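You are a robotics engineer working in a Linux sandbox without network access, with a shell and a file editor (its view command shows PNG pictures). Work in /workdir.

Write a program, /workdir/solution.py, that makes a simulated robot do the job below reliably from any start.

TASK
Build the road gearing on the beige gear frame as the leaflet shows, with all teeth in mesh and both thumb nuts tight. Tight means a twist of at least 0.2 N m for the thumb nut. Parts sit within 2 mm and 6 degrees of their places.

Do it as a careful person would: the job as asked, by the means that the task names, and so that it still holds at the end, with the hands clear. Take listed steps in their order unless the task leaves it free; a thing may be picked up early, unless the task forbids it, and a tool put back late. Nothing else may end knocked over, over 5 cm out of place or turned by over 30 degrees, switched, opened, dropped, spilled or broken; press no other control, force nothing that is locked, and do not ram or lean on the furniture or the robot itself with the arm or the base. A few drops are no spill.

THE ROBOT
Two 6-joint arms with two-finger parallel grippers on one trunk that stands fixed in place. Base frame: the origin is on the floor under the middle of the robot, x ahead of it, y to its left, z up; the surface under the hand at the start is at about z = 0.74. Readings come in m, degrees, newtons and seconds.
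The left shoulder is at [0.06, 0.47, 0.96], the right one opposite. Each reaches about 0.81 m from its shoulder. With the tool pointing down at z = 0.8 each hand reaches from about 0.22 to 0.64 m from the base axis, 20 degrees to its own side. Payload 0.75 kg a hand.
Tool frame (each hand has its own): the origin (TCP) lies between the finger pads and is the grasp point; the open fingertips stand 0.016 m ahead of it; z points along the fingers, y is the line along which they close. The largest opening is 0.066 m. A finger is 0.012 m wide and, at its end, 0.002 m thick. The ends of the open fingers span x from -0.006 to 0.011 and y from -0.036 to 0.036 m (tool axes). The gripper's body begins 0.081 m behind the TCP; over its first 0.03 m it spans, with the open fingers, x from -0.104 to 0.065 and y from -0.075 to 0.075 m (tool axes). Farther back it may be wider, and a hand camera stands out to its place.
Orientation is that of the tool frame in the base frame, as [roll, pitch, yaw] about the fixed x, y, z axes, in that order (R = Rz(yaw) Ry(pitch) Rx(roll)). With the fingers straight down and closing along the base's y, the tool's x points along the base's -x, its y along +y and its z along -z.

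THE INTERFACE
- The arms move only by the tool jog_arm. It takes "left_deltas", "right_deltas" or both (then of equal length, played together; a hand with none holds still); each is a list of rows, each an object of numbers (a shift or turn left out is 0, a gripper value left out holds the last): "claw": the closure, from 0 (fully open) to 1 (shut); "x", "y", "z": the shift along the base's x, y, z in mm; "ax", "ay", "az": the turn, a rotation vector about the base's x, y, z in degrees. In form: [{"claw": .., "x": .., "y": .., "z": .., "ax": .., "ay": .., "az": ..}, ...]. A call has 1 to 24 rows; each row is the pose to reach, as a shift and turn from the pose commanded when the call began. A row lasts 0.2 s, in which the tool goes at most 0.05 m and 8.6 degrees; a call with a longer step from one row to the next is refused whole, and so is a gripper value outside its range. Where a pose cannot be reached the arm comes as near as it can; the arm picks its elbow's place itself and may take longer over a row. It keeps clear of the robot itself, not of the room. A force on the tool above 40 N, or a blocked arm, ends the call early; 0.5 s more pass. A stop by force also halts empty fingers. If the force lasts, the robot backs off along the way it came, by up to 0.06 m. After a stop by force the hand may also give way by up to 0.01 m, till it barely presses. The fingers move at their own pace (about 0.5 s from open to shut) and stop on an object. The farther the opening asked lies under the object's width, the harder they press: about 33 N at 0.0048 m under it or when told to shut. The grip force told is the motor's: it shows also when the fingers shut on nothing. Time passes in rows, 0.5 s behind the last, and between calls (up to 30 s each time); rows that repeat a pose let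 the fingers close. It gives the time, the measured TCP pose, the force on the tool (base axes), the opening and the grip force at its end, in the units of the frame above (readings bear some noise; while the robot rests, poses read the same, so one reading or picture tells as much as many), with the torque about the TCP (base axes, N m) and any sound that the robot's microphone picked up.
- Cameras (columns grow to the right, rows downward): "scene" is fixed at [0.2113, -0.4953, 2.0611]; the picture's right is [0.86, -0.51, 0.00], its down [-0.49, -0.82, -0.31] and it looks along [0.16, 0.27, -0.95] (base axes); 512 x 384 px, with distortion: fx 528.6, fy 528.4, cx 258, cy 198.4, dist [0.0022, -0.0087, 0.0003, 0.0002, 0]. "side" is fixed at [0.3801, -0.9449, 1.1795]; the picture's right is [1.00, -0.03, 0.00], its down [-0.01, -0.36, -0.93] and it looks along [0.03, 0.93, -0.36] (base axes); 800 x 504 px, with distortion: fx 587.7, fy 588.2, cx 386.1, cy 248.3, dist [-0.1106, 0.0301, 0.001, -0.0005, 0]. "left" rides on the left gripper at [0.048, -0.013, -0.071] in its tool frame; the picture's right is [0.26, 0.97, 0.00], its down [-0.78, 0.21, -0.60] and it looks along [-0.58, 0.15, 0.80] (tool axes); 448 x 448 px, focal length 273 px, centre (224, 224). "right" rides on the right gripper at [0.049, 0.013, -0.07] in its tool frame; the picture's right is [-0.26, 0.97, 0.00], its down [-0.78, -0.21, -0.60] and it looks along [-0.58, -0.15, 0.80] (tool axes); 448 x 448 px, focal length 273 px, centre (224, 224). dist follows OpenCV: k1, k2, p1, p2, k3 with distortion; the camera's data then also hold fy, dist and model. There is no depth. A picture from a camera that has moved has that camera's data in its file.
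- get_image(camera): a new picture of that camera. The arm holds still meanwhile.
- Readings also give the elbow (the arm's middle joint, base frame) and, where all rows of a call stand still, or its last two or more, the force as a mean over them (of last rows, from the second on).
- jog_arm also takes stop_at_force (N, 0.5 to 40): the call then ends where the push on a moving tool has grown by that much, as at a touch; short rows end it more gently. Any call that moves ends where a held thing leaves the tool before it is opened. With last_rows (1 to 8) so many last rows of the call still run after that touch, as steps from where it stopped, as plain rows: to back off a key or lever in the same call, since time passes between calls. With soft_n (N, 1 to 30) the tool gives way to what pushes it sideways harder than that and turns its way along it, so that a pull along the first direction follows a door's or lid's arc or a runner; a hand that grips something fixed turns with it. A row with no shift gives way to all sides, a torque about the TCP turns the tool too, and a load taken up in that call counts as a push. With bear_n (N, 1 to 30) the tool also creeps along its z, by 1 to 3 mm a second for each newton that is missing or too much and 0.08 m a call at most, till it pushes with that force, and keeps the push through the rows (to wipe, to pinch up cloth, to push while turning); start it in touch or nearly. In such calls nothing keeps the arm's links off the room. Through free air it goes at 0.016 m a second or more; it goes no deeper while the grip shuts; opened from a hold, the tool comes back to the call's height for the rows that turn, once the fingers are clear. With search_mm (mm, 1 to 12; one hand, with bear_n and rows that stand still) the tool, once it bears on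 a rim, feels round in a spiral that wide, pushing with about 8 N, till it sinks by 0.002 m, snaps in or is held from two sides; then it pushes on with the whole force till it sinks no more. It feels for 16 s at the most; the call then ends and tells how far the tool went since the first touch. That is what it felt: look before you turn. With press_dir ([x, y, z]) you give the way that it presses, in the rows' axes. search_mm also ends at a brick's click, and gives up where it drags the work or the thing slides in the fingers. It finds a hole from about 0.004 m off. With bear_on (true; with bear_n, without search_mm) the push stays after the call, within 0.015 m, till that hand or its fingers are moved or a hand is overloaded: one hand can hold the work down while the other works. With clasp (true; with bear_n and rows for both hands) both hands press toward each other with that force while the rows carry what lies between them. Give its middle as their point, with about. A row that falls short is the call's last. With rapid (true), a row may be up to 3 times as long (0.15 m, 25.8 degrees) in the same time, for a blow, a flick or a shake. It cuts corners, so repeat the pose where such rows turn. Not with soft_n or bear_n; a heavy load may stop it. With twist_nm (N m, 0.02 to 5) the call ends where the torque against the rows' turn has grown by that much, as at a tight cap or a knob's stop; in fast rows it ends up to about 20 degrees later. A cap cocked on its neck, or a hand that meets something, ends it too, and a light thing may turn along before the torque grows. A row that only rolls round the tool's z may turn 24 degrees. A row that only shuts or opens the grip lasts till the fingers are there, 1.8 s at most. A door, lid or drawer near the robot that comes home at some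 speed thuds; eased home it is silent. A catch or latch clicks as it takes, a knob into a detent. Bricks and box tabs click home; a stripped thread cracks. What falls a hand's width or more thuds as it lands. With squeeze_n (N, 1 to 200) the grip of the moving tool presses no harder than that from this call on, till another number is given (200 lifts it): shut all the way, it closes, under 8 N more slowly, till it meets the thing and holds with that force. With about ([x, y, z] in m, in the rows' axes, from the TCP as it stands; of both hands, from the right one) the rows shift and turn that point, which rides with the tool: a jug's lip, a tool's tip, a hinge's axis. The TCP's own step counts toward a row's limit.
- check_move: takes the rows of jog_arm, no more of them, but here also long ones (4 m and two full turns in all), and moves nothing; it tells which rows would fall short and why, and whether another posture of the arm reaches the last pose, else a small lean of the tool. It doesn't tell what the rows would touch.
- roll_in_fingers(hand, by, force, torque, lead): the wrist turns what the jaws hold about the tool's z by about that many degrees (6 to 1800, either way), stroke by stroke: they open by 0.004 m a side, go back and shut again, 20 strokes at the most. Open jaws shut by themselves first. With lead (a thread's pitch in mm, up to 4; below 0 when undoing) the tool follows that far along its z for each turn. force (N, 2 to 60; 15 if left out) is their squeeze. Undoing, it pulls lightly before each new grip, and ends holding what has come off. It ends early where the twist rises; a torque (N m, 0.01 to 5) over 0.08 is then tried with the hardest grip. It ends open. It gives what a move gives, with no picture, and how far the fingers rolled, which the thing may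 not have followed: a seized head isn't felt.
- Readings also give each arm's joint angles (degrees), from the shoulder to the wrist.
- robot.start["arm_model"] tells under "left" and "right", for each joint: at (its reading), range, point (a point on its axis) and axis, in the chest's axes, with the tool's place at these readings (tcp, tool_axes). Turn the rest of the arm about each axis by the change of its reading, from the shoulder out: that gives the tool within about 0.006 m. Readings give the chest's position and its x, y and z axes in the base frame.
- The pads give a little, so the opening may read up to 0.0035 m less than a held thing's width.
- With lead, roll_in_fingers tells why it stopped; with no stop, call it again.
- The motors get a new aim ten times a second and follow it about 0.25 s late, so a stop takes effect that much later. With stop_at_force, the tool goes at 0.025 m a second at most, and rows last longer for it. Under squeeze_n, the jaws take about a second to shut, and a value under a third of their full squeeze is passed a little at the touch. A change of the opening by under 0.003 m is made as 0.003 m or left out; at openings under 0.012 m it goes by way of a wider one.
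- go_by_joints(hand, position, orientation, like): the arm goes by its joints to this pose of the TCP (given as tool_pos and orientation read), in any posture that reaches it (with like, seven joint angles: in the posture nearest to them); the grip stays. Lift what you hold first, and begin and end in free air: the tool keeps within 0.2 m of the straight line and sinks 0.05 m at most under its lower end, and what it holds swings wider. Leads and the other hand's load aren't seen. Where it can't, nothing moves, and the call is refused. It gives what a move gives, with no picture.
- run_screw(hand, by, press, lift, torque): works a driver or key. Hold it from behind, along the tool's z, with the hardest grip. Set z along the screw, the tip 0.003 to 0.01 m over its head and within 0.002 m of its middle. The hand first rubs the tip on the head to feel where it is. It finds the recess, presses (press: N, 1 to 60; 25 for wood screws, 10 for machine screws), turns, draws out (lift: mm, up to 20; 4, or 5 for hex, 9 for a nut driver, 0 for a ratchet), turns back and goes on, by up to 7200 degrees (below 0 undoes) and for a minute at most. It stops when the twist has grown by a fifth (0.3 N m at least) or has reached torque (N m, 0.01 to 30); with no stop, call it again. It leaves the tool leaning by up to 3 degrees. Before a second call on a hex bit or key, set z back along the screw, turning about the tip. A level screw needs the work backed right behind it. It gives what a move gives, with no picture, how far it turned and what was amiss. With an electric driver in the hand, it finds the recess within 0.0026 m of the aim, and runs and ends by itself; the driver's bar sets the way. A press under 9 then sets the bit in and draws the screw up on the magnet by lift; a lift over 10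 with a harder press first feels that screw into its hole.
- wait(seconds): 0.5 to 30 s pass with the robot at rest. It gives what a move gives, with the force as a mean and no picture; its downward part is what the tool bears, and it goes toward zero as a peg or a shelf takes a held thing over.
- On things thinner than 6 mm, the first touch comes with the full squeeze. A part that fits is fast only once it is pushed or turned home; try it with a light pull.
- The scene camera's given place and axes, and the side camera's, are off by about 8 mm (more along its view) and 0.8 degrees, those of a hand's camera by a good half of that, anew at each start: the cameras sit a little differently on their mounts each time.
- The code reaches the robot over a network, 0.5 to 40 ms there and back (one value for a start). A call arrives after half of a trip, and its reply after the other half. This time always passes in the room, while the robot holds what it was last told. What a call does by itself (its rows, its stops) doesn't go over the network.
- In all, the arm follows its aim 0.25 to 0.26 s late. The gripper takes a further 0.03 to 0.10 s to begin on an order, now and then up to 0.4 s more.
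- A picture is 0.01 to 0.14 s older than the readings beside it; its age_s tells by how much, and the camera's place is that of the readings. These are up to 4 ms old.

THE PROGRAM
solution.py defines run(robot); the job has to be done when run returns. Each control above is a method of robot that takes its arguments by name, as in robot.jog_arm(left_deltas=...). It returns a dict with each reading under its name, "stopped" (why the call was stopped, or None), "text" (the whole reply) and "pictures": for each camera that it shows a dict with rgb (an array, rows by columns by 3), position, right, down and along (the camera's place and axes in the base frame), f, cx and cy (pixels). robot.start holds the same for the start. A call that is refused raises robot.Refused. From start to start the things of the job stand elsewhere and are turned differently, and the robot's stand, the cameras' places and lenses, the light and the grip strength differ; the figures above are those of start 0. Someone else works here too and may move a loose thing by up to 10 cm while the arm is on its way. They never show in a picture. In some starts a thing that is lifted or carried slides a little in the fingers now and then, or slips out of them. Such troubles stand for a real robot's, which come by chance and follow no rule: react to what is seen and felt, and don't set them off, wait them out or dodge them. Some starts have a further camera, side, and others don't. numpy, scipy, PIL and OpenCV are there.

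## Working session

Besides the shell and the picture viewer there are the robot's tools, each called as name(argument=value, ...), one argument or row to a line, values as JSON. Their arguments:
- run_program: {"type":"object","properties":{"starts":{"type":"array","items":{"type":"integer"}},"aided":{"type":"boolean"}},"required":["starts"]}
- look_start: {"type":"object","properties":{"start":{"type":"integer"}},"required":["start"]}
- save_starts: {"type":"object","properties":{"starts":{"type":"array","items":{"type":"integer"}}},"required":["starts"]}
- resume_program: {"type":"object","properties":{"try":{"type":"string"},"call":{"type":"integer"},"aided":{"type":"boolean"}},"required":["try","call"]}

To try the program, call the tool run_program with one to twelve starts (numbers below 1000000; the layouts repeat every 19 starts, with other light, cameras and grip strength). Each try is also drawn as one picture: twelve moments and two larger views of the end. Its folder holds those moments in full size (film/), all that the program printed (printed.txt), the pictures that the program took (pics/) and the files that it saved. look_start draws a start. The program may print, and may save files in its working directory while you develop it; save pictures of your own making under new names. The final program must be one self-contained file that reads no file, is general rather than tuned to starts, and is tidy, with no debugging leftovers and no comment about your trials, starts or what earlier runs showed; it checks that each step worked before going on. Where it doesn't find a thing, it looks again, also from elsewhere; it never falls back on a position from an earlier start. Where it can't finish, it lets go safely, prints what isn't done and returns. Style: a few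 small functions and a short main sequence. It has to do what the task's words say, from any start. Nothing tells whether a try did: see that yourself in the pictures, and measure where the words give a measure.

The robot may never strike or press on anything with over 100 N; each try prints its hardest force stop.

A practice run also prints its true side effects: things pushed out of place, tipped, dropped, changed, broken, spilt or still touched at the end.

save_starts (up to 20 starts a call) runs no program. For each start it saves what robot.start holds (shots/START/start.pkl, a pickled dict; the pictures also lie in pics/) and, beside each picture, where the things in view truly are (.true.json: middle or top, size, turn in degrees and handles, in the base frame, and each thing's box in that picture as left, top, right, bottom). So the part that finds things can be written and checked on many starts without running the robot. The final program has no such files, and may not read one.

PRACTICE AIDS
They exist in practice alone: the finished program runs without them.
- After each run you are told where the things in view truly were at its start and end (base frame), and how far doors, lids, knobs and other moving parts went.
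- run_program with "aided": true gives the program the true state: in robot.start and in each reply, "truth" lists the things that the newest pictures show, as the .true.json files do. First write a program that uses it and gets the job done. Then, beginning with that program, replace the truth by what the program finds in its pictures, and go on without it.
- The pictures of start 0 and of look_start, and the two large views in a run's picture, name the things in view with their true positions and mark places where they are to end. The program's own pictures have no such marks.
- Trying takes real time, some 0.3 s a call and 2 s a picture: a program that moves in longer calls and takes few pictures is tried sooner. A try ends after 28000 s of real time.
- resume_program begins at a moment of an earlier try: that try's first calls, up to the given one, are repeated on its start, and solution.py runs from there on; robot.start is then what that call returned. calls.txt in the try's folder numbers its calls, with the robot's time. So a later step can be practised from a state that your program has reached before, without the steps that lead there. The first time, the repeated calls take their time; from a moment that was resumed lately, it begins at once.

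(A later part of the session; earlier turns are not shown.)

```bash
cd /workdir && cat src/e_scene.py src/f_sight.py src/g_bench.py
```

```text
# ---------------------------------------------------------------- the scene camera

GRID_X, GRID_Y = np.meshgrid(np.arange(180, 900, 2.0), np.arange(-640, 640, 2.0), indexing="ij")
# Brightness, warmth and greenness against the table's: the least and the most of each.
COLOURS = {
    "table": ((-9, -9, -0.06), (9, 0.09, 0.06)),
    "beige": ((0.1, 0.3, 0.01), (9, 0.65, 0.13)),
    "copper": ((-9, 0.45, -0.12), (9, 9, 0.08)),
    "brass": ((-9, 0.28, 0.05), (9, 9, 9)),
    "silver": ((-0.25, 0.1, -0.06), (9, 0.33, 0.06)),
    "black": ((-9, 0.1, -0.06), (-0.2, 0.33, 0.06)),
    "red": ((-9, 0.5, -9), (9, 9, -0.16)),
}
# Colour, height of what shows it, half sizes, and the turns to try, in degrees.
LOOKS = {
    "frame": ("beige", PLATE, (54, 124), range(-12, 13)),
    "bridge bar": ("red", 8, (11, 92), range(-90, 90, 2)),
    "final wheel": ("black", 10, (43,), (0,)),
    "double gear": ("silver", 10, (35,), (0,)),
    "idler gear": ("brass", 12, (26,), (0,)),
    "crank pinion": ("copper", 16, (19,), (0,)),
    "shaft spacer": ("silver", 12, (11,), (0,)),
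    "thumb nut": ("brass", 12, (14,), (0,)),
}


def top_view(picture, height):
    """The tones of a fixed camera's picture, as seen from above at a height over the table."""
    points = np.stack([GRID_X, GRID_Y, np.full_like(GRID_X, TABLE + height)], -1) / 1000 - picture["position"]
    x, y = (points @ picture[axis] / (points @ picture["along"]) for axis in ("right", "down"))
    k1, k2 = picture.get("dist", (0, 0))[:2]
    stretch = picture["f"] * (1 + k1 * (x * x + y * y) + k2 * (x * x + y * y) ** 2)
    columns, rows = (np.float32(value * stretch + picture[key] - 0.5) for value, key in ((x, "cx"), (y, "cy")))
    rgb = cv2.remap(np.float32(picture["rgb"]), columns, rows, cv2.INTER_LINEAR, borderValue=(np.nan,) * 3)
    red, green, blue = np.moveaxis(np.log(rgb + 8), -1, 0)
    tone = np.stack([(red + green + blue) / 3, red - blue, green - (red + blue) / 2], -1)
    return tone - np.nanmedian(tone[(abs(GRID_X - 430) < 150) & (abs(GRID_Y - 100) < 300)], axis=0)


def coloured(tones, colour):
    low, high = COLOURS[colour]
    return np.float32(((tones > low) & (tones < high)).all(-1))


def newly_covered(tones, earlier, colour):
    """Where something, best of this colour, has come to lie since an earlier view; shadows count little."""
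    changed = norm((tones - earlier) * (0.2, 1, 1.5), axis=-1) > 0.13
    return np.float32(changed * (1 - coloured(tones, "table")) * (0.7 + 0.3 * coloured(tones, colour)))


def footprint(x, y, sizes, yaw):
    """How far points lie outside a disc (one size) or a turned rectangle (two)."""
    if len(sizes) == 1:
        return np.hypot(x, y) - sizes[0]
    cos, sin = np.cos(yaw), np.sin(yaw)
    return np.maximum(abs(x * cos + y * sin) - sizes[0], abs(y * cos - x * sin) - sizes[1])


def best_patch(mask, ground, sizes, turns, bonus):
    """Score, place and turn of the patch of this size in a mask that stands out best on the ground."""
    reach = 2 * round(norm(sizes) / 2) + 16
    x, y = np.mgrid[-reach:reach + 1:2, -reach:reach + 1:2]
    best = (-9, None, None)
    for yaw in np.multiply(turns, DEG):
        outside = footprint(x, y, sizes, yaw)
        inside, around = (np.float32(zone / zone.sum()) for zone in (outside < 0, (outside > 2) & (outside < 12)))
        score = cv2.filter2D(mask, -1, inside - around) + bonus
        score += 0.5 * (cv2.filter2D(ground, -1, around) - 1)
        if score.max() > best[0]:
            peak = score > score.max() - 0.01
            peak &= np.hypot(GRID_X - GRID_X.flat[score.argmax()], GRID_Y - GRID_Y.flat[score.argmax()]) < 8
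            best = (score.max(), np.array([GRID_X[peak].mean(), GRID_Y[peak].mean()]), yaw)
    return best


def leaflet_foot(table, frame):
    """Middle and turn of the leaflet's lower edge, the straight end of the bare table behind the frame."""
    covered = cv2.morphologyEx(np.uint8((table == 0) & (GRID_X > frame[0] + 58)), cv2.MORPH_OPEN, np.ones((17, 17)))
    x, y = GRID_X[covered.argmax(0), 0], GRID_Y[0]
    near = (x > frame[0] + 62) & (abs(y - frame[1]) < 400)
    best = (60, frame + (60, 0), 0.0)
    for yaw in np.arange(-35, 36) * DEG:
        across = x * np.cos(yaw) + y * np.sin(yaw)
        for on_line in (abs(across - across[near, None]) < 4)[::5] & near:
            if on_line.sum() > best[0]:
                best = (on_line.sum(), np.array([np.median(x[on_line]), np.median(y[on_line])]), yaw)
    return best[1:]


# ---------------------------------------------------------------- the hand cameras

# How well a pose in the camera's axes fits the picture, from 0 to 1, the terms of its cost, and how many edges show.
Fit = namedtuple("Fit", "merit seen weight pull count", defaults=[None, None, 0])


class View:
    """A hand camera's picture, made ready for fitting edges to it."""

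    def __init__(self, arm):
        picture = arm.robot.get_image(camera=arm.side)["pictures"][arm.side]
        self.arm, self.focal = arm, picture["f"]
        self.centre = np.array([picture["cx"], picture["cy"]]) - 0.5
        self.image = cv2.GaussianBlur(np.float32(picture["rgb"]), (0, 0), 0.6)
        self.size = np.array(self.image.shape[1::-1])
        bright = 16 * np.sqrt(self.image + 8)
        gx, gy = cv2.Sobel(bright, -1, 1, 0, scale=1 / 8), cv2.Sobel(bright, -1, 0, 1, scale=1 / 8)
        xx, xy, yy = (cv2.GaussianBlur(part.sum(2), (0, 0), 0.8) for part in (gx * gx, gx * gy, gy * gy))
        self.edginess = [np.float32(np.maximum(((xx - yy) * np.cos(2 * angle) + 2 * xy * np.sin(2 * angle))
                                               / (xx + yy + 30), 0) ** 2) for angle in np.arange(12) * np.pi / 12]
        self.widened = {}

    def seen(self, thing):
        """A thing's pose in the camera's axes."""
        return inv(self.arm.lens.pose) @ thing.pose

    def slots(self, thing):
        """The unknowns that this pose depends on."""
        return np.union1d(self.arm.lens.slots, thing.slots)

    def doubt(self, thing):
        """The spread of that pose."""
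        slope = thing.belief.slope(lambda: self.seen(thing), self.slots(thing))
        return slope @ thing.belief.spread @ slope.T + np.diag(six(0.02, 0.005) ** 2)

    def pixels(self, points):
        return points[..., :2] / np.maximum(points[..., 2:], 3) * self.focal + self.centre

    def project(self, seen, edges):
        """Pixels of the edges, and their normals there, for one pose or many in the camera's axes."""
        turn = np.swapaxes(seen[..., :3, :3], -1, -2)
        points = edges[:, :3] @ turn + seen[..., None, :3, 3]
        at = self.pixels(points)
        along = self.pixels(points + 0.1 * edges[:, 3:] @ turn) - at
        return at, along[..., ::-1] * [-1, 1] / (norm(along, axis=-1, keepdims=True) + 1e-9)

    def clear(self, with_fingers):
        """Marks the pixels that can be used: all but the rim and, if asked, what the fingers hide."""
        mask = np.zeros(self.image.shape[:2], np.uint8)
        for side in (1, -1) if with_fingers else ():
            corners = self.pixels(carry(inv(self.arm.lens.local), finger_corners(self.arm.gap, side)))
            cv2.fillConvexPoly(mask, cv2.convexHull(np.int32(corners)), 1)
        mask[[0, -1]] = mask[:, [0, -1]] = 1
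        self.usable = cv2.dilate(mask, np.ones((7, 7))) == 0

    def cells(self, at):
        column, row = np.moveaxis(np.int32(np.clip(at + 0.5, 0, self.size - 1)), -1, 0)
        return row, column

    def agreement(self, seen, edges, width):
        """For each pose, how well edges of the right direction lie within this many pixels."""
        if width not in self.widened:
            disc = cv2.getStructuringElement(cv2.MORPH_ELLIPSE, (2 * (width // 2) + 1,) * 2)
            self.widened[width] = np.array([cv2.GaussianBlur(cv2.dilate(layer, disc), (0, 0), width / 2)
                                            for layer in self.edginess])
        at, normals = self.project(seen, edges)
        layers = np.int32(np.round(np.arctan2(normals[..., 1], normals[..., 0]) * 12 / np.pi)) % 12
        cells = self.cells(at)
        return ((self.widened[width][(layers, *cells)] - 0.25) * self.usable[cells]).mean(-1)

    def offsets(self, at, normals, reach):
        """How far along each normal the picture's likeliest edge lies, and how clear it is."""
        shifts = np.arange(-reach - 1.5, reach + 1.6, 0.5)
        profile = 0
        for aside in (-1, 0, 1):
            grid = np.float32((at + aside * normals[:, ::-1] * [-1, 1])[:, None] + shifts[:, None] * normals[:, None])
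            profile += cv2.remap(self.image, grid, None, cv2.INTER_LINEAR, borderMode=cv2.BORDER_REPLICATE) / 3
        slope = norm(profile[:, 2:] - profile[:, :-2], axis=2)
        before, here, after, shifts = slope[:, :-2], slope[:, 1:-1], slope[:, 2:], shifts[2:-2]
        merit = np.sqrt(here) * np.exp(-(shifts / reach) ** 2) * (here >= before) * (here > after)
        peak = (np.arange(len(at)), merit.argmax(1))
        fine = (before - after)[peak] / ((before + after - 2 * here)[peak] - 1e-6) / 4
        return shifts[peak[1]] + np.clip(fine, -0.5, 0.5), np.clip((here[peak] - 3) / 8, 0, 1) * (merit[peak] > 0)

    def slopes(self, seen, edges):
        """How each edge moves along its normal with a small step of the thing."""
        at, normals = self.project(seen, edges)
        return np.stack([((self.pixels(carry(seen @ step(nudge), edges[:, :3])) - at) * normals).sum(1) / 1e-4
                         for nudge in 1e-4 * np.eye(6)], 1)


def open_edges(view, thing, seen, others):
    """The edges of a thing at this pose that neither it nor another thing hides from the camera."""
    eye = inv(seen)[:3, 3]
    edges = thing.shape.edges(eye)
    edges = edges[carry(seen, edges[:, :3])[:, 2] > 15]
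    for shape, into in others:
        points = carry(into, edges[:, :3])
        rays = carry(into, eye) - points
        edges = edges[~np.any([solid.hides(points, rays) for solid in shape.solids], axis=0)]
    return edges


def distinct(steps, metric):
    """The steps that lie farther than 1 from all those kept before them."""
    kept = steps[:1]
    for candidate in steps[1:]:
        if ((kept - candidate) @ metric * (kept - candidate)).sum(1).min() > 1:
            kept = np.vstack([kept, candidate])
    return kept


def search(view, start, edges, spread):
    """The poses, within the spread of the expected one, whose edges agree best with the picture."""
    random = np.random.default_rng(0)
    edges = edges[random.permutation(len(edges))[:250]]
    inside = view.usable[view.cells(view.project(start, edges)[0])]
    slopes = view.slopes(start, edges[inside] if inside.sum() > 10 else edges)
    stiffness, precision = slopes.T @ slopes / len(slopes), inv(spread)
    steps, width = np.zeros((1, 6)), 2 * spread
    for pixels in (8, 4, 2):
        cells = np.sqrt(np.linalg.det(np.eye(6) + width @ stiffness / pixels ** 2))
        count = int(np.clip(60 * cells, 300, 4000))
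        steps = np.vstack([steps, steps[random.integers(len(steps), size=count)]
                           + random.multivariate_normal(np.zeros(6), width, count, method="cholesky")])
        poses = np.tile(np.eye(4), (len(steps), 1, 1))
        poses[:, :3, :3], poses[:, :3, 3] = Rotation.from_rotvec(steps[:, 3:]).as_matrix(), steps[:, :3]
        merit = view.agreement(start @ poses, edges, pixels) - 0.002 * (steps @ precision * steps).sum(1)
        steps = distinct(steps[np.argsort(-merit)[:300]], stiffness / (0.5 * pixels) ** 2)[:12]
        width = inv(precision + stiffness / (0.7 * pixels) ** 2)
    return [start @ step(guess) for guess in steps[:6]]


def refine(view, thing, seen, start, spread, others):
    """Slides a pose onto the picture's edges; gives its merit, the pose and the fit's cost terms."""
    for reach in (4, 3, 2, 2, 1.5):
        edges = open_edges(view, thing, seen, others)
        edges = edges[view.usable[view.cells(view.project(seen, edges)[0])]]
        if len(edges) < 15:
            return Fit(0, seen)
        offsets, clear = view.offsets(*view.project(seen, edges), reach)
        weights = clear / (1 + (offsets / (0.35 * reach)) ** 2) * min(1, 50 / len(edges)) / 0.4 ** 2
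        slopes = view.slopes(seen, edges)
        weight, pull = slopes.T * weights @ slopes, slopes.T @ (weights * offsets)
        fitted, precision = seen, inv(spread)
        seen = seen @ step(np.linalg.solve(weight + precision, pull - precision @ as_six(inv(start) @ seen)))
    return Fit(np.mean(clear * np.exp(-(offsets / 0.8) ** 2)), fitted, weight, pull, len(edges))


def match(view, thing, things, start, spread):
    """The best fit of a thing to the view, within the spread of a pose in the camera's axes."""
    place = view.arm.lens.pose @ start
    others = [(other.shape, np.eye(4) if other is thing else inv(other.pose) @ place) for other in things]
    view.clear(thing is not view.arm.fingers)
    edges = open_edges(view, thing, start, others)
    if view.usable[view.cells(view.project(start, edges)[0])].sum() < 15:
        return Fit(0, start)
    guesses = search(view, start, edges, spread)
    fits = [refine(view, thing, guess, start, spread, others) for guess in guesses]
    if thing.shape.period and spread[5, 5] > (3 * DEG) ** 2:
        turned = best_fit(fits).seen @ np.array([upright(0, yaw) for yaw in np.linspace(-0.5, 0.5, 150) * thing.shape.period])
        guesses = turned[np.argsort(-view.agreement(turned, edges, 1))[:12:3]]
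        fits += [refine(view, thing, guess, start, spread, others) for guess in guesses]
    return best_fit(fits)


def best_fit(fits):
    return max(fits, key=lambda fit: fit.merit)


def track(view, thing, things, least=0.42):
    """Finds a thing in the view, where it is expected, and takes the fit into the belief."""
    fit = match(view, thing, things, view.seen(thing), view.doubt(thing))
    if fit.merit >= least:
        thing.belief.update(lambda: view.seen(thing), view.slots(thing), fit.seen, fit.weight, fit.pull)
    return fit.merit >= least


# ---------------------------------------------------------------- the bench

BAR_REST = Shape([], [Box((-23, -76, 0), (23, 76, 5))] + [Box((-23, y - 6, 0), (23, y + 6, 18)) for y in (-58, 58)])
GEARING = Shape([], [Box((-45, -126, 0), (45, 101, 53)), Box((-14, -95, 0), (14, 95, 92))])
LEAFLET = Shape([], [Box((0, -250, -20), (200, 250, 310))])
STAND = Shape([], [Box((-400, -900, -100), (195, 900, 115))])
FLOOR = Shape([], [Box((-900, -1500, -50), (1500, 1500, 0))])


def finger_points(gap, wider=0):
    """Points round the space that the fingers sweep from one opening to one that much wider, in the tool's axes."""
    points = []
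    for side in (1, -1):
        corner = finger_corners(gap, side).reshape(3, 4, 3)
        corner[:, 1::2, 1] += side * wider / 2
        rims = np.hstack([np.linspace(corner[:, a], corner[:, b], count, endpoint=False, axis=1)
                          for a, b, count in ((0, 1, 4), (1, 3, 5), (3, 2, 4), (2, 0, 5))])
        points += [*np.linspace(rims[0], rims[1], 11), *np.linspace(rims[1], rims[2], 8)[1:]]
    return np.vstack(points)


def lattice(*ticks):
    return np.stack(np.meshgrid(*ticks), -1).reshape(-1, 3)


def hand_points(arm):
    """Points on the near end of the gripper, on its motor and on the camera, in the tool's axes."""
    return np.vstack([lattice((-30, 0, 30), np.linspace(-75, 75, 16), -81), lattice((-106, -70), (-25, 0, 25), (-81, -120)),
                      carry(arm.mount, lattice((-12, 0, 12), (-12, 0, 12), (1, -22)))])


class Bench:
    """The robot and all that it knows of the things before it."""

    def __init__(self, robot):
        self.robot, self.belief = robot, Belief()
        self.arms = [Arm(robot, self.belief, side) for side in ("left", "right")]
        self.working = self.arms[0]
        self.scene = self.belief.add([15, 15, DEG, 0.012])
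        self.things = [Thing(self.belief, name, SHAPES[name]) for name in [*LOOKS, "thumb nut"]]
        self.frame, self.bar, self.bar_on_rest = *self.things[:2], True
        self.picture = self.earlier = self.bonus = self.frame_patch = None
        self.fixtures = {"table": (FLOOR, upright(TABLE * UP)), "stand": (STAND, upright(TABLE * UP))}

    def named(self, name, state):
        return [thing for thing in self.things if (thing.name, thing.state) == (name, state)]

    def known(self):
        return [thing for thing in self.things if thing.state != "unseen"]

    def from_scene(self, place, yaw, height=0.0):
        """The pose for a place that the scene camera gives, and how it depends on that camera's errors."""
        x, y = place - (450, 0)
        mixture = np.array([[1, 0, -y, x], [0, 1, x, y], [0, 0, 1, 0]])
        error = mixture @ self.belief.mean[self.scene]
        found = upright(np.r_[place - error[:2], TABLE + height], yaw - error[2])
        slope = np.zeros((6, len(self.belief.mean)))
        slope[:2, self.scene], slope[5, self.scene] = -found[:2, :2].T @ mixture[:2], -mixture[2]
        return found, slope

    def survey(self):
        """Finds the frame, once, and the loose parts on the table in a picture of the scene camera."""
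        self.picture = self.robot.get_image(camera="scene")["pictures"]["scene"]
        self.bonus = np.zeros_like(GRID_X)
        if self.frame.state == "unseen" and not self.spot(self.frame, self.bonus):
            return
        x, y = GRID_X - self.frame_patch[0], GRID_Y - self.frame_patch[1]
        self.bonus = -np.maximum(np.hypot(x, y) - 450, 0) / 150
        for thing in self.things:
            if thing.state in ("unseen", "lying"):
                self.spot(thing, self.bonus - 9 * (footprint(x, y, LOOKS["frame"][2], 0) < 0))

    def spot(self, thing, bonus, earlier=None):
        """Looks for a thing in the last survey, by its colour or by what has changed since an earlier picture."""
        colour, height, sizes, turns = LOOKS[thing.name]
        height += 18 * (thing is self.bar and self.bar_on_rest)
        tones = top_view(self.picture, height)
        if earlier is None:
            score, place, yaw = best_patch(coloured(tones, colour), coloured(tones, "table"), sizes, turns, bonus)
        else:
            mask = newly_covered(tones, top_view(earlier, height), colour)
            score, place, yaw = best_patch(mask, 1 - mask, sizes, turns, bonus + 0.25)
        thing.state = "lying" if score > 0.42 else "unseen"
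        if thing.state == "lying":
            self.note(thing, place, yaw)
            self.bonus[footprint(GRID_X - place[0], GRID_Y - place[1], sizes, yaw) < 4] = -9
        return score > 0.42

    def note(self, thing, place, yaw):
        """Takes in where the scene camera shows a thing."""
        raised = thing is self.bar and self.bar_on_rest
        found, slope = self.from_scene(place, yaw, 18 * raised)
        if thing is self.frame:
            thing.set(found @ pose((0, 11.85, 0)), six((3, 3, 0.1), (0.02, 0.02, 1)), slope=slope)
            thing.state, self.frame_patch = "fitted", place
            foot = self.from_scene(*leaflet_foot(coloured(top_view(self.picture, 0), "table"), place))[0]
            self.fixtures["leaflet"] = (LEAFLET, foot @ pose((-4, 0, 0), (0, 20 * DEG, 0)))
        elif thing is self.bar:
            thing.set(found, six((3, 3, 0.4), (0.2, 0.3, 2)), slope=slope)
        else:
            thing.set(found, six((3, 3, 0.3), (0.3, 0.3, 1 + thing.shape.period / DEG / 2)), slope=slope)
        if raised:
            self.fixtures["rest"] = (BAR_REST, shifted(found, -18 * UP))

    def obstacles(self, but=()):
        """The shapes that stand in the room, each with the way from the room into its own axes."""
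        standing = [(thing.shape, thing.pose) for thing in self.known() if thing.state != "held" and thing not in but]
        standing += [fixture for name, fixture in self.fixtures.items() if name not in but]
        return [(shape, inv(place)) for shape, place in standing]

    def look(self, arm, *wanted):
        """Fits these things to a new picture of the arm's camera; tells whether each was found."""
        view = View(arm)
        return [track(view, thing, self.known()) for thing in wanted]


def clearance(points, obstacles):
    """The least distance of these points from the obstacles."""
    return min(solid.distance(local).min() for shape, into in obstacles
               for local in [carry(into, points)] for solid in shape.solids)
```

```bash
cd /workdir && cat src/i_grips.py src/j_finding.py src/j_handling.py src/k_fitting.py
```

```text
# ---------------------------------------------------------------- choosing a grip

# The width that the fingers close on, and how far above the part's underside the fingertips end.
GRIPS = {"crank pinion": (20.8, 18), "idler gear": (20.8, 18), "double gear": (18.5, 28), "shaft spacer": (21.9, 3.5),
         "final wheel": (25.6, 11.5), "bridge bar": (21.9, -4), "thumb nut": (26.5, 3.5)}
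PADS = np.array([4, 0, 11.5])
# How much wider than a part the fingers open to take it, and to leave it.
TAKING, LEAVING = 18, 11
TILTS = np.array([0, 8, 16, 22, 27, 32, 36, 40]) * DEG
TURNS = np.arange(24) * 15 * DEG
FALLEN = 40 * DEG
# The arm to carry a part with, the tool's pose in the part's axes, the part's poses at both ends,
# and whether it goes only to a free spot for now.
Plan = namedtuple("Plan", "effort arm grip taking putting relay", defaults=[None] * 5)


def holding(thing, tilt):
    """The tool's pose, in a part's axes, that grips it with the fingers tilted this far from its axis."""
    return leaning((GRIPS[thing.name][1] + 4.6 * (abs(np.cos(tilt)) + abs(np.sin(tilt)))) * UP, 0, tilt) @ pose(-PADS)


def swept(thing, wider):
    return finger_points(GRIPS[thing.name][0], wider)


def lean_of(T):
    return np.arccos(np.clip(T[2, 2], -1, 1))


def grips_on(bench, thing, start):
    """The grips that suit a part that lies at this pose, each with what speaks against it."""
    if thing is bench.bar:
        raised = (0, 5.5) if start[2, 3] > TABLE + 10 else (5.5,)
        grips = [((along / 25) ** 2 + rise / 4 + 2 * (tilt - 15 * DEG) ** 2, upright((0, along, rise), side) @ holding(thing, tilt))
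                 for along, rise, side, tilt in product(range(-36, 37, 12), raised, (-np.pi / 2, np.pi / 2), TILTS)]
    elif lean_of(start) < FALLEN:
        grips = [(2 * (tilt - 15 * DEG) ** 2, holding(thing, tilt)) for tilt in TILTS]
    else:
        rises = (0, 5) if thing.shape.period else (0, -2.5, -5)
        grips = [(abs(rise) / 10, shifted(holding(thing, tilt), rise * UP))
                 for rise, tilt in product(rises, np.arange(-180, 180, 5) * DEG)]
    hands = np.vstack([finger_points(GRIPS[thing.name][0] + LEAVING), *map(hand_points, bench.arms)])
    return [(cost, grip) for cost, grip in grips if clearance(carry(grip, hands), [(thing.shape, np.eye(4))]) > 1]


def spun(bench, thing, place):
    """The poses that are as good as this one for a part, each at no cost: a round one may turn about its axis."""
    return [(0, place @ upright(0, turn)) for turn in TURNS[:1 if thing is bench.bar else None]]


def landings(bench, thing, lean_now):
    """Poses on a free spot of the table, with their costs: upright, or at least much more so than now."""
    obstacles, hull = bench.obstacles([thing, "table", "stand"]), thing.shape.hull()
    spots = [np.array([x, y, TABLE]) for x in range(300, 460, 15) for y in range(-150, 160, 15)]
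    spot = max(spots, key=lambda at: min(clearance(hull[::3] + at, obstacles), 70) - 0.15 * norm(at[:2] - (370, 0)))
    ends = []
    for lean in [0] + [side * lean for lean in (15, 30, 45, 90, 100) for side in (1, -1) if (lean + 40) * DEG < lean_now]:
        leant, cost = pose(turn=(0, lean * DEG, 0)), abs(lean) / 10
        leant[2, 3] = -carry(leant, hull)[:, 2].min()
        for turn in TURNS:
            end = upright(spot, turn) @ leant
            crowded = 4 * np.exp(-clearance(carry(end, hull), obstacles) / 2.5)
            ends.append((cost + crowded + (thing is bench.bar) * 3 * (1 - np.cos(turn)), end))
    return ends


def effort(arm, tool, fingers, obstacles, rise):
    """How awkward it is to bring the hand straight down to this pose; infinite if it cannot be done."""
    outward, cost = heading(bearing(arm, tool[:3, 3])), 0
    if tool[2, 2] > -0.45 or tool[:3, 0] @ outward > 0.3:
        return np.inf
    for points, spare in ((fingers, 0), (hand_points(arm), 6)):
        points = carry(tool, points)
        cost += sum(4 * np.exp((spare - clearance(points, [obstacle])) / 2.5) for obstacle in obstacles)
    low = arm.joints(shifted(tool, 6 * outward)) if cost < 50 else None
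    high = None if low is None else arm.joints(shifted(tool, rise * UP), low)
    if high is None:
        return np.inf
    cost += sum(3 * np.exp(-arm.margin(q) / (4 * DEG)) + 3 * np.exp((15 * DEG - q[2]) / (12 * DEG)) for q in (low, high))
    return cost + 0.1 * (low[3] ** 2 + low[5] ** 2)


def easiest(arm, grip, ends, fingers, obstacles, rise):
    """The least effort with which the arm can hold a part by this grip at one of these poses, and that pose."""
    return min(((cost + effort(arm, end @ grip, fingers, obstacles, rise), end) for cost, end in ends), key=lambda pair: pair[0])


def plan_carry(bench, thing, start, goals, rise):
    """The easiest way to take a part from a pose to one of the goals, which the hand comes down to from this high."""
    obstacles, best = bench.obstacles([thing]), Plan(np.inf)
    for arm, (cost, grip) in product(bench.arms, grips_on(bench, thing, start)):
        first, taking = easiest(arm, grip, spun(bench, thing, start), swept(thing, TAKING), obstacles, 65)
        if cost + first < best.effort:
            second, putting = easiest(arm, grip, goals, swept(thing, LEAVING), obstacles, rise)
            best = min(best, Plan(cost + first + second, arm, grip, taking, putting), key=lambda plan: plan.effort)
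    return best


def taking_effort(bench, thing, start, obstacles):
    """Roughly how awkward it is to grip a part at this pose among these obstacles."""
    ends, grips = spun(bench, thing, start), grips_on(bench, thing, start)
    return min(cost + easiest(arm, grip, ends, swept(thing, TAKING), obstacles, 65)[0]
               for arm, (cost, grip) in product(bench.arms, grips[::-1][::len(grips) // 20 + 1]))


def plan_drag(bench, thing):
    """The arm, the pose of its shut fingertips on a part and the shift that draw the part to an easier place."""
    obstacles, around, shut = bench.obstacles([thing]), bench.obstacles([thing, "table"]), finger_points(0)
    hull = carry(thing.pose, thing.shape.hull())
    top, least = carry(thing.pose, thing.shape.hull()[:, 2].max() * UP), min(3, clearance(hull, around) - 1)
    presses = [(arm, leaning(top, azimuth, tilt) @ pose((-7, 0, -16)))
               for arm, azimuth, tilt in product(bench.arms, np.arange(48) * 7.5 * DEG, [*TILTS, 45 * DEG])]
    presses = sorted(((effort(arm, tool, shut, obstacles, 25), arm, tool) for arm, tool in presses), key=lambda press: press[0])
    ways = [(np.inf, None, None, None)]
    for shift in (length * heading(turn) for length in (40, 80) for turn in TURNS[::2]):
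        if all(clearance(hull + share * shift, around) > least for share in np.linspace(0.1, 1, 8)):
            then = norm(shift) / 100 + taking_effort(bench, thing, shifted(thing.pose, shift), obstacles)
            ways += [(then + max(first, *(effort(arm, shifted(tool, share * shift), shut, obstacles, 25) for share in (0.5, 1))),
                      arm, tool, shift) for first, arm, tool in presses[:20] if first < 25]
    return min(ways, key=lambda way: way[0])


# ---------------------------------------------------------------- finding out how a part lies

def likely_poses(bench, thing):
    """The poses that the scene camera cannot tell from the one that it gave."""
    if thing is bench.bar:
        return [shifted(thing.pose, (z - height(thing)) * UP) @ upright(0, turn) for z in (0, 18) for turn in (0, np.pi)]
    return [thing.pose @ pose((0, 0, 12.9), (np.pi, 0, 0))] if thing.name == "thumb nut" else []


def fallen_turns(bench, thing):
    """Rotations that cover all the ways in which a part may have fallen."""
    if thing is bench.bar:
        return [rotation((yaw_of(thing.pose) + turn) * UP) @ rotation((pitch * DEG, roll * DEG, 0))
                for turn, pitch, roll in product((0, np.pi), range(-24, 25, 8), (-25, 0, 25))]
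    leans = np.arange(0, 91 if thing.name == "shaft spacer" else 181, 18) * DEG
    return [rotation(lean * heading(toward))
            for lean in leans for toward in np.linspace(0, 2 * np.pi, max(1, round(16 * np.sin(lean))), endpoint=False)]


def fallen_poses(bench, thing):
    """Poses with these rotations on the scene camera's ray, wherever something below holds the part up."""
    hull, obstacles = thing.shape.hull(), bench.obstacles([thing])
    middle = hull[:, 2].max() / 2 * UP
    centre = carry(thing.pose, middle)
    ray = 1000 * bench.picture["position"] - centre
    places = centre + np.outer(np.arange(TABLE, TABLE + 120, 2.5) - centre[2], ray / ray[2])
    poses = []
    for turn in fallen_turns(bench, thing):
        points = (hull - middle) @ turn.T
        free = np.array([clearance(points + place, obstacles) > -2.5 for place in places])
        poses += [pose(place, turn) @ pose(-middle) for place in places[1:][free[1:] & ~free[:-1]]]
    return poses


def evidence(fit):
    """How much of the picture a fit explains, beyond what chance would."""
    return (fit.merit - 0.4) * fit.count


def choose_pose(bench, view, thing, poses, sigmas, least):
    """Puts a part at the best fit near its present pose or one of these; tells whether that fit is good."""
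    present = match(view, thing, bench.known(), view.seen(thing), view.doubt(thing))
    fits = [match(view, thing, bench.known(), inv(view.arm.lens.pose) @ other, np.diag(sigmas ** 2)) for other in poses]
    best = max([present, *fits], key=evidence)
    good = best.merit > least and evidence(best) > 14
    if good and evidence(best) > 1.1 * evidence(present):
        thing.set(view.arm.lens.pose @ best.seen, sigmas)
    return good


def inspect(bench, arm, thing, seat):
    """Looks at a loose part from near by, from other sides too if need be, to learn just where and how it lies."""
    bring_in(bench, arm)
    seated, views = over(bench, seat, seat.z, yaw_of(bench.frame.pose)), 0
    on_seat = [seated] if norm((seated - thing.pose)[:2, 3]) < 40 else []
    for distance, swing in ((170, 0), (200, 40), (220, -40), (260, 15)):
        if go_to_view(bench, arm, carry(thing.pose, 10 * UP), distance, swing, 10, 22):
            view = View(arm)
            if views:
                if track(view, thing, bench.known(), 0.5):
                    return
                break
            if choose_pose(bench, view, thing, likely_poses(bench, thing) + on_seat, six((4, 4, 1), (1, 1, 5)), 0.66):
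                track(view, thing, bench.known())
                return
            if choose_pose(bench, view, thing, fallen_poses(bench, thing), six(5, 9), 0.55):
                views += track(view, thing, bench.known())
    raise Trouble(f"the {thing.name} is not where the scene camera showed it")


def confirm(bench, arm, thing):
    """Looks again at a part, which may lean or lie higher than was thought."""
    view = View(arm)
    if not track(view, thing, bench.known(), 0.55):
        bench.belief.loosen(thing.own, six(2, 3))
        if not track(view, thing, bench.known()):
            raise Trouble(f"the {thing.name} is no longer where it was")


# ---------------------------------------------------------------- picking up and letting go

def grips(arm, thing):
    """Whether the fingers stand as far apart as the part is wide."""
    return abs(arm.gap + 1 - GRIPS[thing.name][0]) < 2.5


def grasp(arm, thing, grip):
    """Shuts the fingers on a part, which comes to lie midway between them."""
    arm.open(0)
    if not grips(arm, thing):
        raise Trouble(f"the fingers did not get hold of the {thing.name}")
    thing.hand_to(arm, six((1.2, 1.2, 0.5), 1.5))
    arm.held, arm.grip, thing.state = thing, grip, "held"


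def pick(bench, thing, plan):
    """Takes a loose part up, clear of all around it. The hand comes from above, or along its fingers to a fallen one."""
    def tool(back):
        turn = 0 if thing is bench.bar else yaw_of(inv(thing.pose) @ plan.taking)
        goal = thing.pose @ upright(0, turn) @ plan.grip
        return shifted(goal, back * (UP if lean_of(plan.taking) < FALLEN else -goal[:3, 2]))
    arm = plan.arm
    bring_in(bench, arm)
    travel(bench, arm, arm.reach(tool(65)))
    arm.open(GRIPS[thing.name][0] + TAKING)
    for back in (30, 0):
        confirm(bench, arm, thing)
        arm.move(tool(back), 10)
    confirm(bench, arm, thing)
    if norm(difference(tool(0), arm.pose)[:3]) > 2:
        arm.move(tool(0))
    grasp(arm, thing, plan.grip)
    bench.look(arm, thing)
    bench.bar_on_rest &= thing is not bench.bar
    lift_clear(bench, arm, 45)


def lift_clear(bench, arm, least):
    """Lifts the held part straight up, at least this far and off any shaft that it is on."""
    hull, frame = carry(arm.held.pose, arm.held.shape.hull()), [(bench.frame.shape, inv(bench.frame.pose))]
    rise = next(rise for rise in range(least, 200, 5) if clearance(hull + rise * UP, frame) > 12)
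    arm.move(shifted(arm.pose, rise * UP), 12)


def check_held(bench, arm, slide, *others):
    """Measures anew how the part sits in the fingers, in which it may have slid; tells whether it was seen."""
    thing, view = arm.held, View(arm)
    if not grips(arm, thing):
        raise Trouble(f"the {thing.name} has left the fingers")
    for amount in (slide, 4 * slide):
        bench.belief.loosen(thing.own, amount * six((1, 0.3, 1), (0.7, 4, 0.7)), inv(thing.local) @ pose(PADS))
        bench.belief.loosen(thing.own, amount * six(0, (0, 0, 2 * bool(thing.shape.period))))
        seen = track(view, thing, bench.known())
        if seen:
            break
    for other in others:
        track(view, other, bench.known())
    return seen


def lower(arm, goal, push=13):
    """Takes the held part down until it stays this far behind the hand's aim; goal gives the pose for a height."""
    aim = height(arm.held)
    while height(arm.held) - aim < push - 2:
        aim = max(min(aim, height(arm.held)) - 5, height(arm.held) - push)
        arm.move(goal(aim), 4)


def height(thing):
    """How high a part's underside is over the table; for a part in the hand, below the pads."""
    along = carry(inv(thing.local), PADS)[1] if thing.state == "held" else 0
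    return carry(thing.pose, np.array([0, along, 0]))[2] - TABLE


def let_go(arm):
    """Stops pushing and opens the fingers a little."""
    thing = arm.held
    arm.move(arm.pose)
    thing.hand_to(None, six((0.5, 0.5, 0.7), (1.5, 1.5, 2)))
    arm.held, thing.state = None, "lying"
    arm.open(GRIPS[thing.name][0] + LEAVING)


def put_down(bench, arm):
    """Sets the held part on a free spot of the table, as upright as the hand can."""
    def goal(z):
        return shifted(spot, (TABLE + z - spot[2, 3]) * UP) @ inv(thing.local)
    thing = arm.held
    ends = landings(bench, thing, lean_of(thing.pose))
    cost, spot = easiest(arm, arm.grip, ends, swept(thing, LEAVING), bench.obstacles(), 55)
    if cost == np.inf:
        raise Trouble(f"the {arm.side} arm has nowhere to put the {thing.name}")
    spot = spot @ upright(0, yaw_of(arm.grip @ thing.local))
    convey(bench, arm, goal(spot[2, 3] - TABLE + 45))
    check_held(bench, arm, 1.5)
    arm.move(goal(spot[2, 3] - TABLE + 6), 10)
    lower(arm, goal, 7)
    let_go(arm)
    arm.move(shifted(arm.pose, 55 * UP), 12)


def drag(bench, thing, arm, tool, shift):
    """Presses the shut fingertips on a part and draws it along the table."""
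    bring_in(bench, arm)
    travel(bench, arm, arm.reach(shifted(tool, 25 * UP)))
    on_part = inv(upright(thing.pose[:3, 3])) @ tool
    confirm(bench, arm, thing)
    arm.open(0)
    tool = upright(thing.pose[:3, 3]) @ on_part
    for step_to in (6 * UP, -7 * UP, shift - 7 * UP, shift + 25 * UP):
        arm.move(shifted(tool, step_to), 6)
    arm.open()


# ---------------------------------------------------------------- putting parts on the frame

# Where along the row of shafts a part goes, how high it comes to rest, the height of the tip that
# it has to pass, and the gear that it meshes with: its name, its teeth, the part's, their top.
Seat = namedtuple("Seat", "name y z tip mate aim", defaults=[None, 1.5])
BAR_SEAT, NUT_SEAT, THREAD_TOP = 67.0, 75.0, 81.0
SEATS = (Seat("crank pinion", SHAFTS[0], SEAT, TIPS[0]),
         Seat("idler gear", SHAFTS[1], SEAT, TIPS[1], ("crank pinion", 14, 20, SEAT + 9.6)),
         Seat("double gear", SHAFTS[2], SEAT, TIPS[2], ("idler gear", 20, 28, SEAT + 9.6)),
         Seat("shaft spacer", SHAFTS[3], SEAT, TIPS[3]),
         Seat("final wheel", SHAFTS[3], SEAT + 14, TIPS[3], ("double gear", 12, 34, SEAT + 24.5)),
         Seat("bridge bar", 0.0, BAR_SEAT, STUD_TOP, aim=0.9),
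         Seat("thumb nut", SHAFTS[0], THREAD_TOP, STUD_TOP, aim=0.9),
         Seat("thumb nut", SHAFTS[3], THREAD_TOP, STUD_TOP, aim=0.9))


def over(bench, seat, z, yaw=0.0):
    """The upright pose at this height on a seat's axis."""
    return upright(carry(bench.frame.pose, np.array([0, seat.y, z])), yaw)


def fitting_turn(bench, seat, yaw):
    """The turn nearest to this one at which the part fits: its holes over the pins, its teeth between its mate's."""
    row = yaw_of(bench.frame.pose)
    if seat.name == "bridge bar":
        return row
    if not seat.mate:
        return yaw
    name, theirs, ours, _ = seat.mate
    mate = bench.named(name, "fitted")[0]
    return yaw + wrap(theirs * (row - np.pi / 2 - yaw_of(mate.pose)) + ours * (row + np.pi / 2 - yaw) - np.pi) / ours


def roomiest_turn(bench, arm, seat):
    """Of the turns at which the held part fits its seat, the one that suits the hand best."""
    ends = [(0, over(bench, seat, seat.z, fitting_turn(bench, seat, yaw))) for yaw in np.arange(0, 360, 7.5) * DEG]
    cost, end = easiest(arm, inv(arm.held.local), ends, swept(arm.held, LEAVING), bench.obstacles(), seat.tip + 22 - seat.z)
    print("seat", "%.1f" % cost)
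    if cost > 35:
        raise Trouble(f"the {seat.name} sits so in the fingers that the hand has no room at its seat")
    return yaw_of(end)


def put_on(bench, arm, seat):
    """Slides the held part down to its seat. Where it catches it is lifted and tried a little differently."""
    thing, aside, twist = arm.held, np.zeros(3), 0.0
    guides = [bench.frame] + (bench.named(seat.mate[0], "fitted") if seat.mate else [])

    def goal(z):
        return shifted(over(bench, seat, z, fitting_turn(bench, seat, yaw) + twist), aside) @ inv(thing.local)
    check_held(bench, arm, 1)
    yaw = roomiest_turn(bench, arm, seat)
    convey(bench, arm, goal(seat.tip + 22))
    check_held(bench, arm, 1.5, *guides)
    for attempt in range(1, 13):
        if height(thing) > seat.tip - 4:
            arm.move(goal(seat.tip + 12), 10)
            check_held(bench, arm, 0.5, *guides)
            for _ in range(2):
                arm.settle(goal(seat.tip + 5), seat.aim)
                check_held(bench, arm, 0.3, *guides)
                if norm(difference(goal(0), arm.pose)[:2]) < seat.aim + 0.3:
                    break
        else:
            arm.move(goal(height(thing) + 3), 4)
        lower(arm, goal)
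        check_held(bench, arm, 0.7, bench.frame)
        note('try%d' % attempt, arm, thing, over(bench, seat, seat.z))
        if height(thing) < seat.z + 2:
            return
        if seat.mate and abs(height(thing) - seat.mate[3]) < 2.5:
            twist += (-1) ** attempt * attempt / seat.mate[2]
        else:
            aside = min(attempt, 4) * 0.4 * heading(2.4 * attempt)
    raise Trouble(f"the {thing.name} does not go down to its seat")


def sits(bench, thing, seat):
    """Whether a part lies level on its seat; if so it counts as fitted from now on."""
    local = inv(bench.frame.pose) @ thing.pose
    askew = thing is bench.bar and abs(yaw_of(local)) > 3 * DEG
    if norm(local[:2, 3] - (0, seat.y)) > 5 or not -4.5 < local[2, 3] - seat.z < 3.5 or lean_of(local) > 6 * DEG or askew:
        return False
    thing.hand_to(bench.frame, six(0.1, 0.1))
    thing.state = "fitted"
    return True


def leave_on(bench, arm, seat):
    """Lets go of a part on its seat, draws the hand up and checks that the part sits there."""
    thing = arm.held
    let_go(arm)
    arm.move(shifted(arm.pose, max(STUD_TOP + 15 - seat.z - GRIPS[seat.name][1], 30) * UP), 10)
    bench.look(arm, bench.frame)
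    confirm(bench, arm, thing)
    if not sits(bench, thing, seat):
        raise Trouble(f"the {thing.name} does not sit on its seat")
```

```bash
cd /workdir && cat dev/build.sh dev/common.py dev/rec.py dev/tq.py dev/x12.py dev/x13.py; ls; ls runs 2>/dev/null | tail -30
```

```text
#!/bin/bash
# usage: build.sh [extra files]  -> solution.py with the recorder
cd /workdir; cat src/[a-y]_*.py "$@" dev/rec.py > solution.py; python -m py_compile solution.py


np.set_printoptions(precision=1, suppress=True, linewidth=200)
def truth(arm, thing):
    p = thing.pose[:3, 3]
    c = [t for t in arm.reply.get('truth') or [] if t['name'] == thing.name]
    if not c: return ''
    t = min(c, key=lambda t: norm(1000 * np.array(t['centre']) - p))
    return 'T %d,%d,%d y%d t%d' % (*(1000 * np.array(t['centre'][:2])).round(), round(1000 * t['foot_top_z'][0]) - 740, t['yaw'], t['tilt'])
def say(tag, arm, thing, ref):
    d = difference(thing.pose, ref) / six(1, 1); r = arm.reply
    print(f'{tag:6s}', '%.1f,%.1f,%.1f r%.1f,%.1f' % tuple(d[:5]), 'F%.0f,%.0f,%.0f' % tuple(r[arm.side + '_contact_force']), 'M%.2f' % r[arm.side + '_torque'][2], 'g%.1f' % arm.gap, truth(arm, thing),
          *[l for l in r['text'].split('\n') if not l.startswith(('left', 'right', 'chest', 'clock'))])
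def restore(robot, run=None, call=None):
    import pickle, io
    class U(pickle.Unpickler):
        def persistent_load(s, k): return robot if k == 'robot' else globals()[k]
    f = io.BytesIO(pickle.load(open(f'/workdir/runs/{run}/states.pkl', 'rb'))[call]) if run else open('/workdir/dev/state.pkl', 'rb')
    Recorder.bench = U(f).load(); return Recorder.bench
def azimuth_of(arm): return yaw_of(arm.pose) + np.pi
import builtins
_lines = []
def print(*a):
    line = ' '.join(map(str, a)); n = len(Recorder.bench.robot.log) if Recorder.bench else 0
    open('notes.txt', 'a').write(f'c{n} {line}\n')
    if line.startswith(('Trouble', 'Not done', 'Done', 'drag', 'Trace', '!', '  File')) or line.startswith('try') and line[3] != '1' or LOUD: builtins.print(f'c{n}', line.replace('Trouble: ','T ').replace(' the commanded pose is now the measured one','').replace('arm was stopped: stopped in','')[:900])
LOUD = False
note = say
def show_plan(plan):
    if plan.effort == np.inf: return 'inf'
    def tool(T): return '%.0f/%.0f' % (np.degrees(np.arctan2(T[2, 0], -T[2, 2])) * -1, np.degrees(wrap(np.arctan2(T[1, 1], T[0, 1]) - np.pi / 2)))
    return '%.1f %s %s>%s al%.0f%s' % (plan.effort, plan.arm.side[0], tool(plan.taking @ plan.grip), tool(plan.putting @ plan.grip), plan.grip[1, 3] + (plan.grip[:3, :3] @ PADS)[1], ' relay lean %.0f' % np.degrees(lean_of(plan.putting)) if plan.relay else '')
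def note_plan(bench, thing, plan):
    f = inv(bench.frame.pose) @ thing.pose
    print('plan', thing.name, '%.0f,%.0f,%.0f t%.0f' % (*f[:3, 3], np.degrees(lean_of(f))), truth(bench.working, thing), '|', show_plan(plan))


# ================= development only
import pickle, traceback, time, io, zlib
class Recorder:
    bench = None
    def __init__(s, robot): s._r, s.start, s.Refused, s.log, s.states = robot, robot.start, robot.Refused, [], {}
    def keep(s):
        class P(pickle.Pickler):
            def persistent_id(_, o):
                if o is s: return 'robot'
                if isinstance(o, type) and o.__module__ == __name__: return o.__name__
        if Recorder.bench is not None:
            f = io.BytesIO(); P(f).dump(Recorder.bench); s.states[len(s.log)] = f.getvalue()
    def __getattr__(s, name):
        def call(**kw):
            if name == 'get_image' and kw['camera'] == 'scene' or name == 'jog_arm' and 'claw' in (kw.get('left_deltas') or kw.get('right_deltas'))[0] and len(s.log) > max(s.states, default=0) + 8: s.keep()
            try: r = getattr(s._r, name)(**kw)
            except s.Refused as e:
                s.log.append((name, kw, ('refused', str(e)))); raise
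            c = {k: v for k, v in r.items() if k != 'pictures'}
            c['pictures'] = {k: dict(p, rgb=cv2.imencode('.png', p['rgb'])[1]) for k, p in (r.get('pictures') or {}).items()}
            s.log.append((name, kw, c)); return r
        return call
_run, _init = run, Bench.__init__
def _init2(s, robot): _init(s, robot); Recorder.bench = s
Bench.__init__ = _init2
_views, _match, _vinit = [], match, View.__init__
def _vinit2(s, arm):
    _vinit(s, arm); s.rec = dict(call=len(arm.robot.log), side=arm.side, gap=arm.gap, tool=arm.tool(), lens=arm.lens.local, fits=[]); _views.append(s.rec)
View.__init__ = _vinit2
def match(view, thing, things, before, spread):
    f = _match(view, thing, things, before, spread)
    others = [(o.shape, np.eye(4) if o is thing else inv(o.pose) @ view.arm.lens.pose @ f[1]) for o in things]
    at = view.project(f[1], open_edges(view, thing, f[1], others))[0]
    view.rec['fits'].append(dict(name=thing.name, ok=f[0] >= 0.42, merit=f[0], at=np.float32(at[view.usable[view.cells(at)]]), shift=as_six(inv(before) @ f[1]), pose=view.arm.lens.pose @ f[1]))
    return f
def run(robot):
    rec = Recorder(robot)
    try: _run(rec)
    except Exception: print("! " + traceback.format_exc()[-800:])
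    pickle.dump((robot.start, rec.log), open('log.pkl', 'wb')); pickle.dump(rec.states, open('states.pkl', 'wb'))
    pickle.dump(_views, open('views.pkl', 'wb'))
import sys,glob,re,numpy as np
for run in sorted(r for a in sys.argv[1:] for r in glob.glob(f'/workdir/runs/{a}*')):
    nuts={}
    for l in open(run+'/notes.txt'):
        m=re.match(r'c\d+ s(-?\d\.\d\d(?: -?\d\.\d\d)*) .* T \d+,(-?\d+),(\d+) y(-?\d+)',l)
        if m: nuts.setdefault(round(int(m[2])/40),[]).append(([float(x) for x in m[1].split()],int(m[4])))
    for k,s in nuts.items():
        idle=np.median([t[0] for t,_ in s if len(t)==1]); sl=[(np.mean(t),y) for t,y in s if len(t)>1]
        print(run[14:],'idle %.2f'%idle,' '.join('%.2f/%d'%(t-idle,(a[1]-y)%360) for a,(t,y) in zip(sl,sl[1:]) if t>idle+0.05))
def run(robot):
    bench = Bench(robot)
    persist(bench, clear_the_way, SEATS[0])
    steps = [(mount, seat) for seat in SEATS]
    while steps and persist(bench, *steps[0]):
        steps.pop(0)
    for arm in bench.arms:
        with suppress(Trouble):
            park(bench, arm)
    if steps:
        print("Not done:", ", ".join(f"{action.__name__} the {seat.name}" for action, seat in steps))
    else:
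        print("Done: the gearing is built and both thumb nuts are tight.")
# drop test: parts are let fall at a random moment of a lift or carry
import time
RANDOM = np.random.default_rng(int(time.time() * 1000) % 100000)
QUOTA = {'thumb nut': 3, 'shaft spacer': 1, 'bridge bar': 0.5, 'final wheel': 0.5, 'double gear': 0.5, 'idler gear': 0.5, 'crank pinion': 1}
def dropping(action, chance):
    def wrapped(bench, arm, *a):
        thing = arm.held
        if RANDOM.random() > chance * min(1, QUOTA[thing.name]) or lean_of(arm.held.pose) > 0.5: return action(bench, arm, *a)
        QUOTA[thing.name] = max(0, QUOTA[thing.name] - 1)
        got = []; arm.jog = lambda commands, **k: got.extend(commands)
        try: action(bench, arm, *a)
        finally: del arm.jog
        got = [b for pair in zip([arm.command, *got], got) for b in straight(*pair, 48, 8.3 * DEG)][:20]
        k = RANDOM.integers(2, len(got) + 2); got = (got + [got[-1]] * 4)[:k + 2]
        rows = [dict(zip(("x", "y", "z", "ax", "ay", "az"), np.round(difference(c, arm.command) / six(1, 1), 4).tolist())) for c in got]
        for r in rows[k - 1:]: r['claw'] = 0.4
        arm.read(arm.robot.jog_arm(**{arm.side + '_deltas': rows}, rapid=True)); arm.command = got[-1]
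        arm.read(arm.robot.wait(seconds=2)); arm.open(0)
        c = [t for t in arm.robot.get_image(camera='side' if 'side' in arm.robot.start['pictures'] else arm.side)['truth'] if t['name'] == thing.name]
        raise Trouble('D %s %s' % (thing.name, ' '.join('%.0f,%.0f z%.0f t%.0f' % (*carry(inv(bench.frame.pose), 1000 * np.array(t['centre']))[:2], 1000 * t['foot_top_z'][0] - TABLE, t['tilt']) for t in c)))
    return wrapped
_lift, lift_clear, convey = lift_clear, dropping(lift_clear, 0.45), dropping(convey, 0.7)
_back_off = back_off
def back_off(bench, arm):
    saved = dict(QUOTA); QUOTA.update({k: 0 for k in QUOTA}); _back_off(bench, arm); QUOTA.update(saved)
def run(robot):
    bench = Bench(robot)
    persist(bench, clear_the_way, SEATS[0])
    steps = [(mount, seat) for seat in SEATS]
    while steps and persist(bench, *steps[0]):
        steps.pop(0)
    for arm in bench.arms:
        with suppress(Trouble):
            park(bench, arm)
    if steps:
        print("Not done:", ", ".join(f"{action.__name__} the {seat.name}" for action, seat in steps))
    else:
        print("Done: the gearing is built and both thumb nuts are tight.")
__pycache__
dev
pics
runs
shots
solution.py
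src
src_029
start0
v
030_start25
030_start26
030_start28
030_start29
030_start33
031_start12
032_start0
032_start12
033_start1
033_start13
033_start17
033_start2
033_start22
033_start26
033_start28
033_start31
033_start35
033_start37
033_start4
033_start9
034_start0
034_start10
034_start11
034_start3
034_start5
034_start6
034_start7
034_start8
035_start3
035_start4
```

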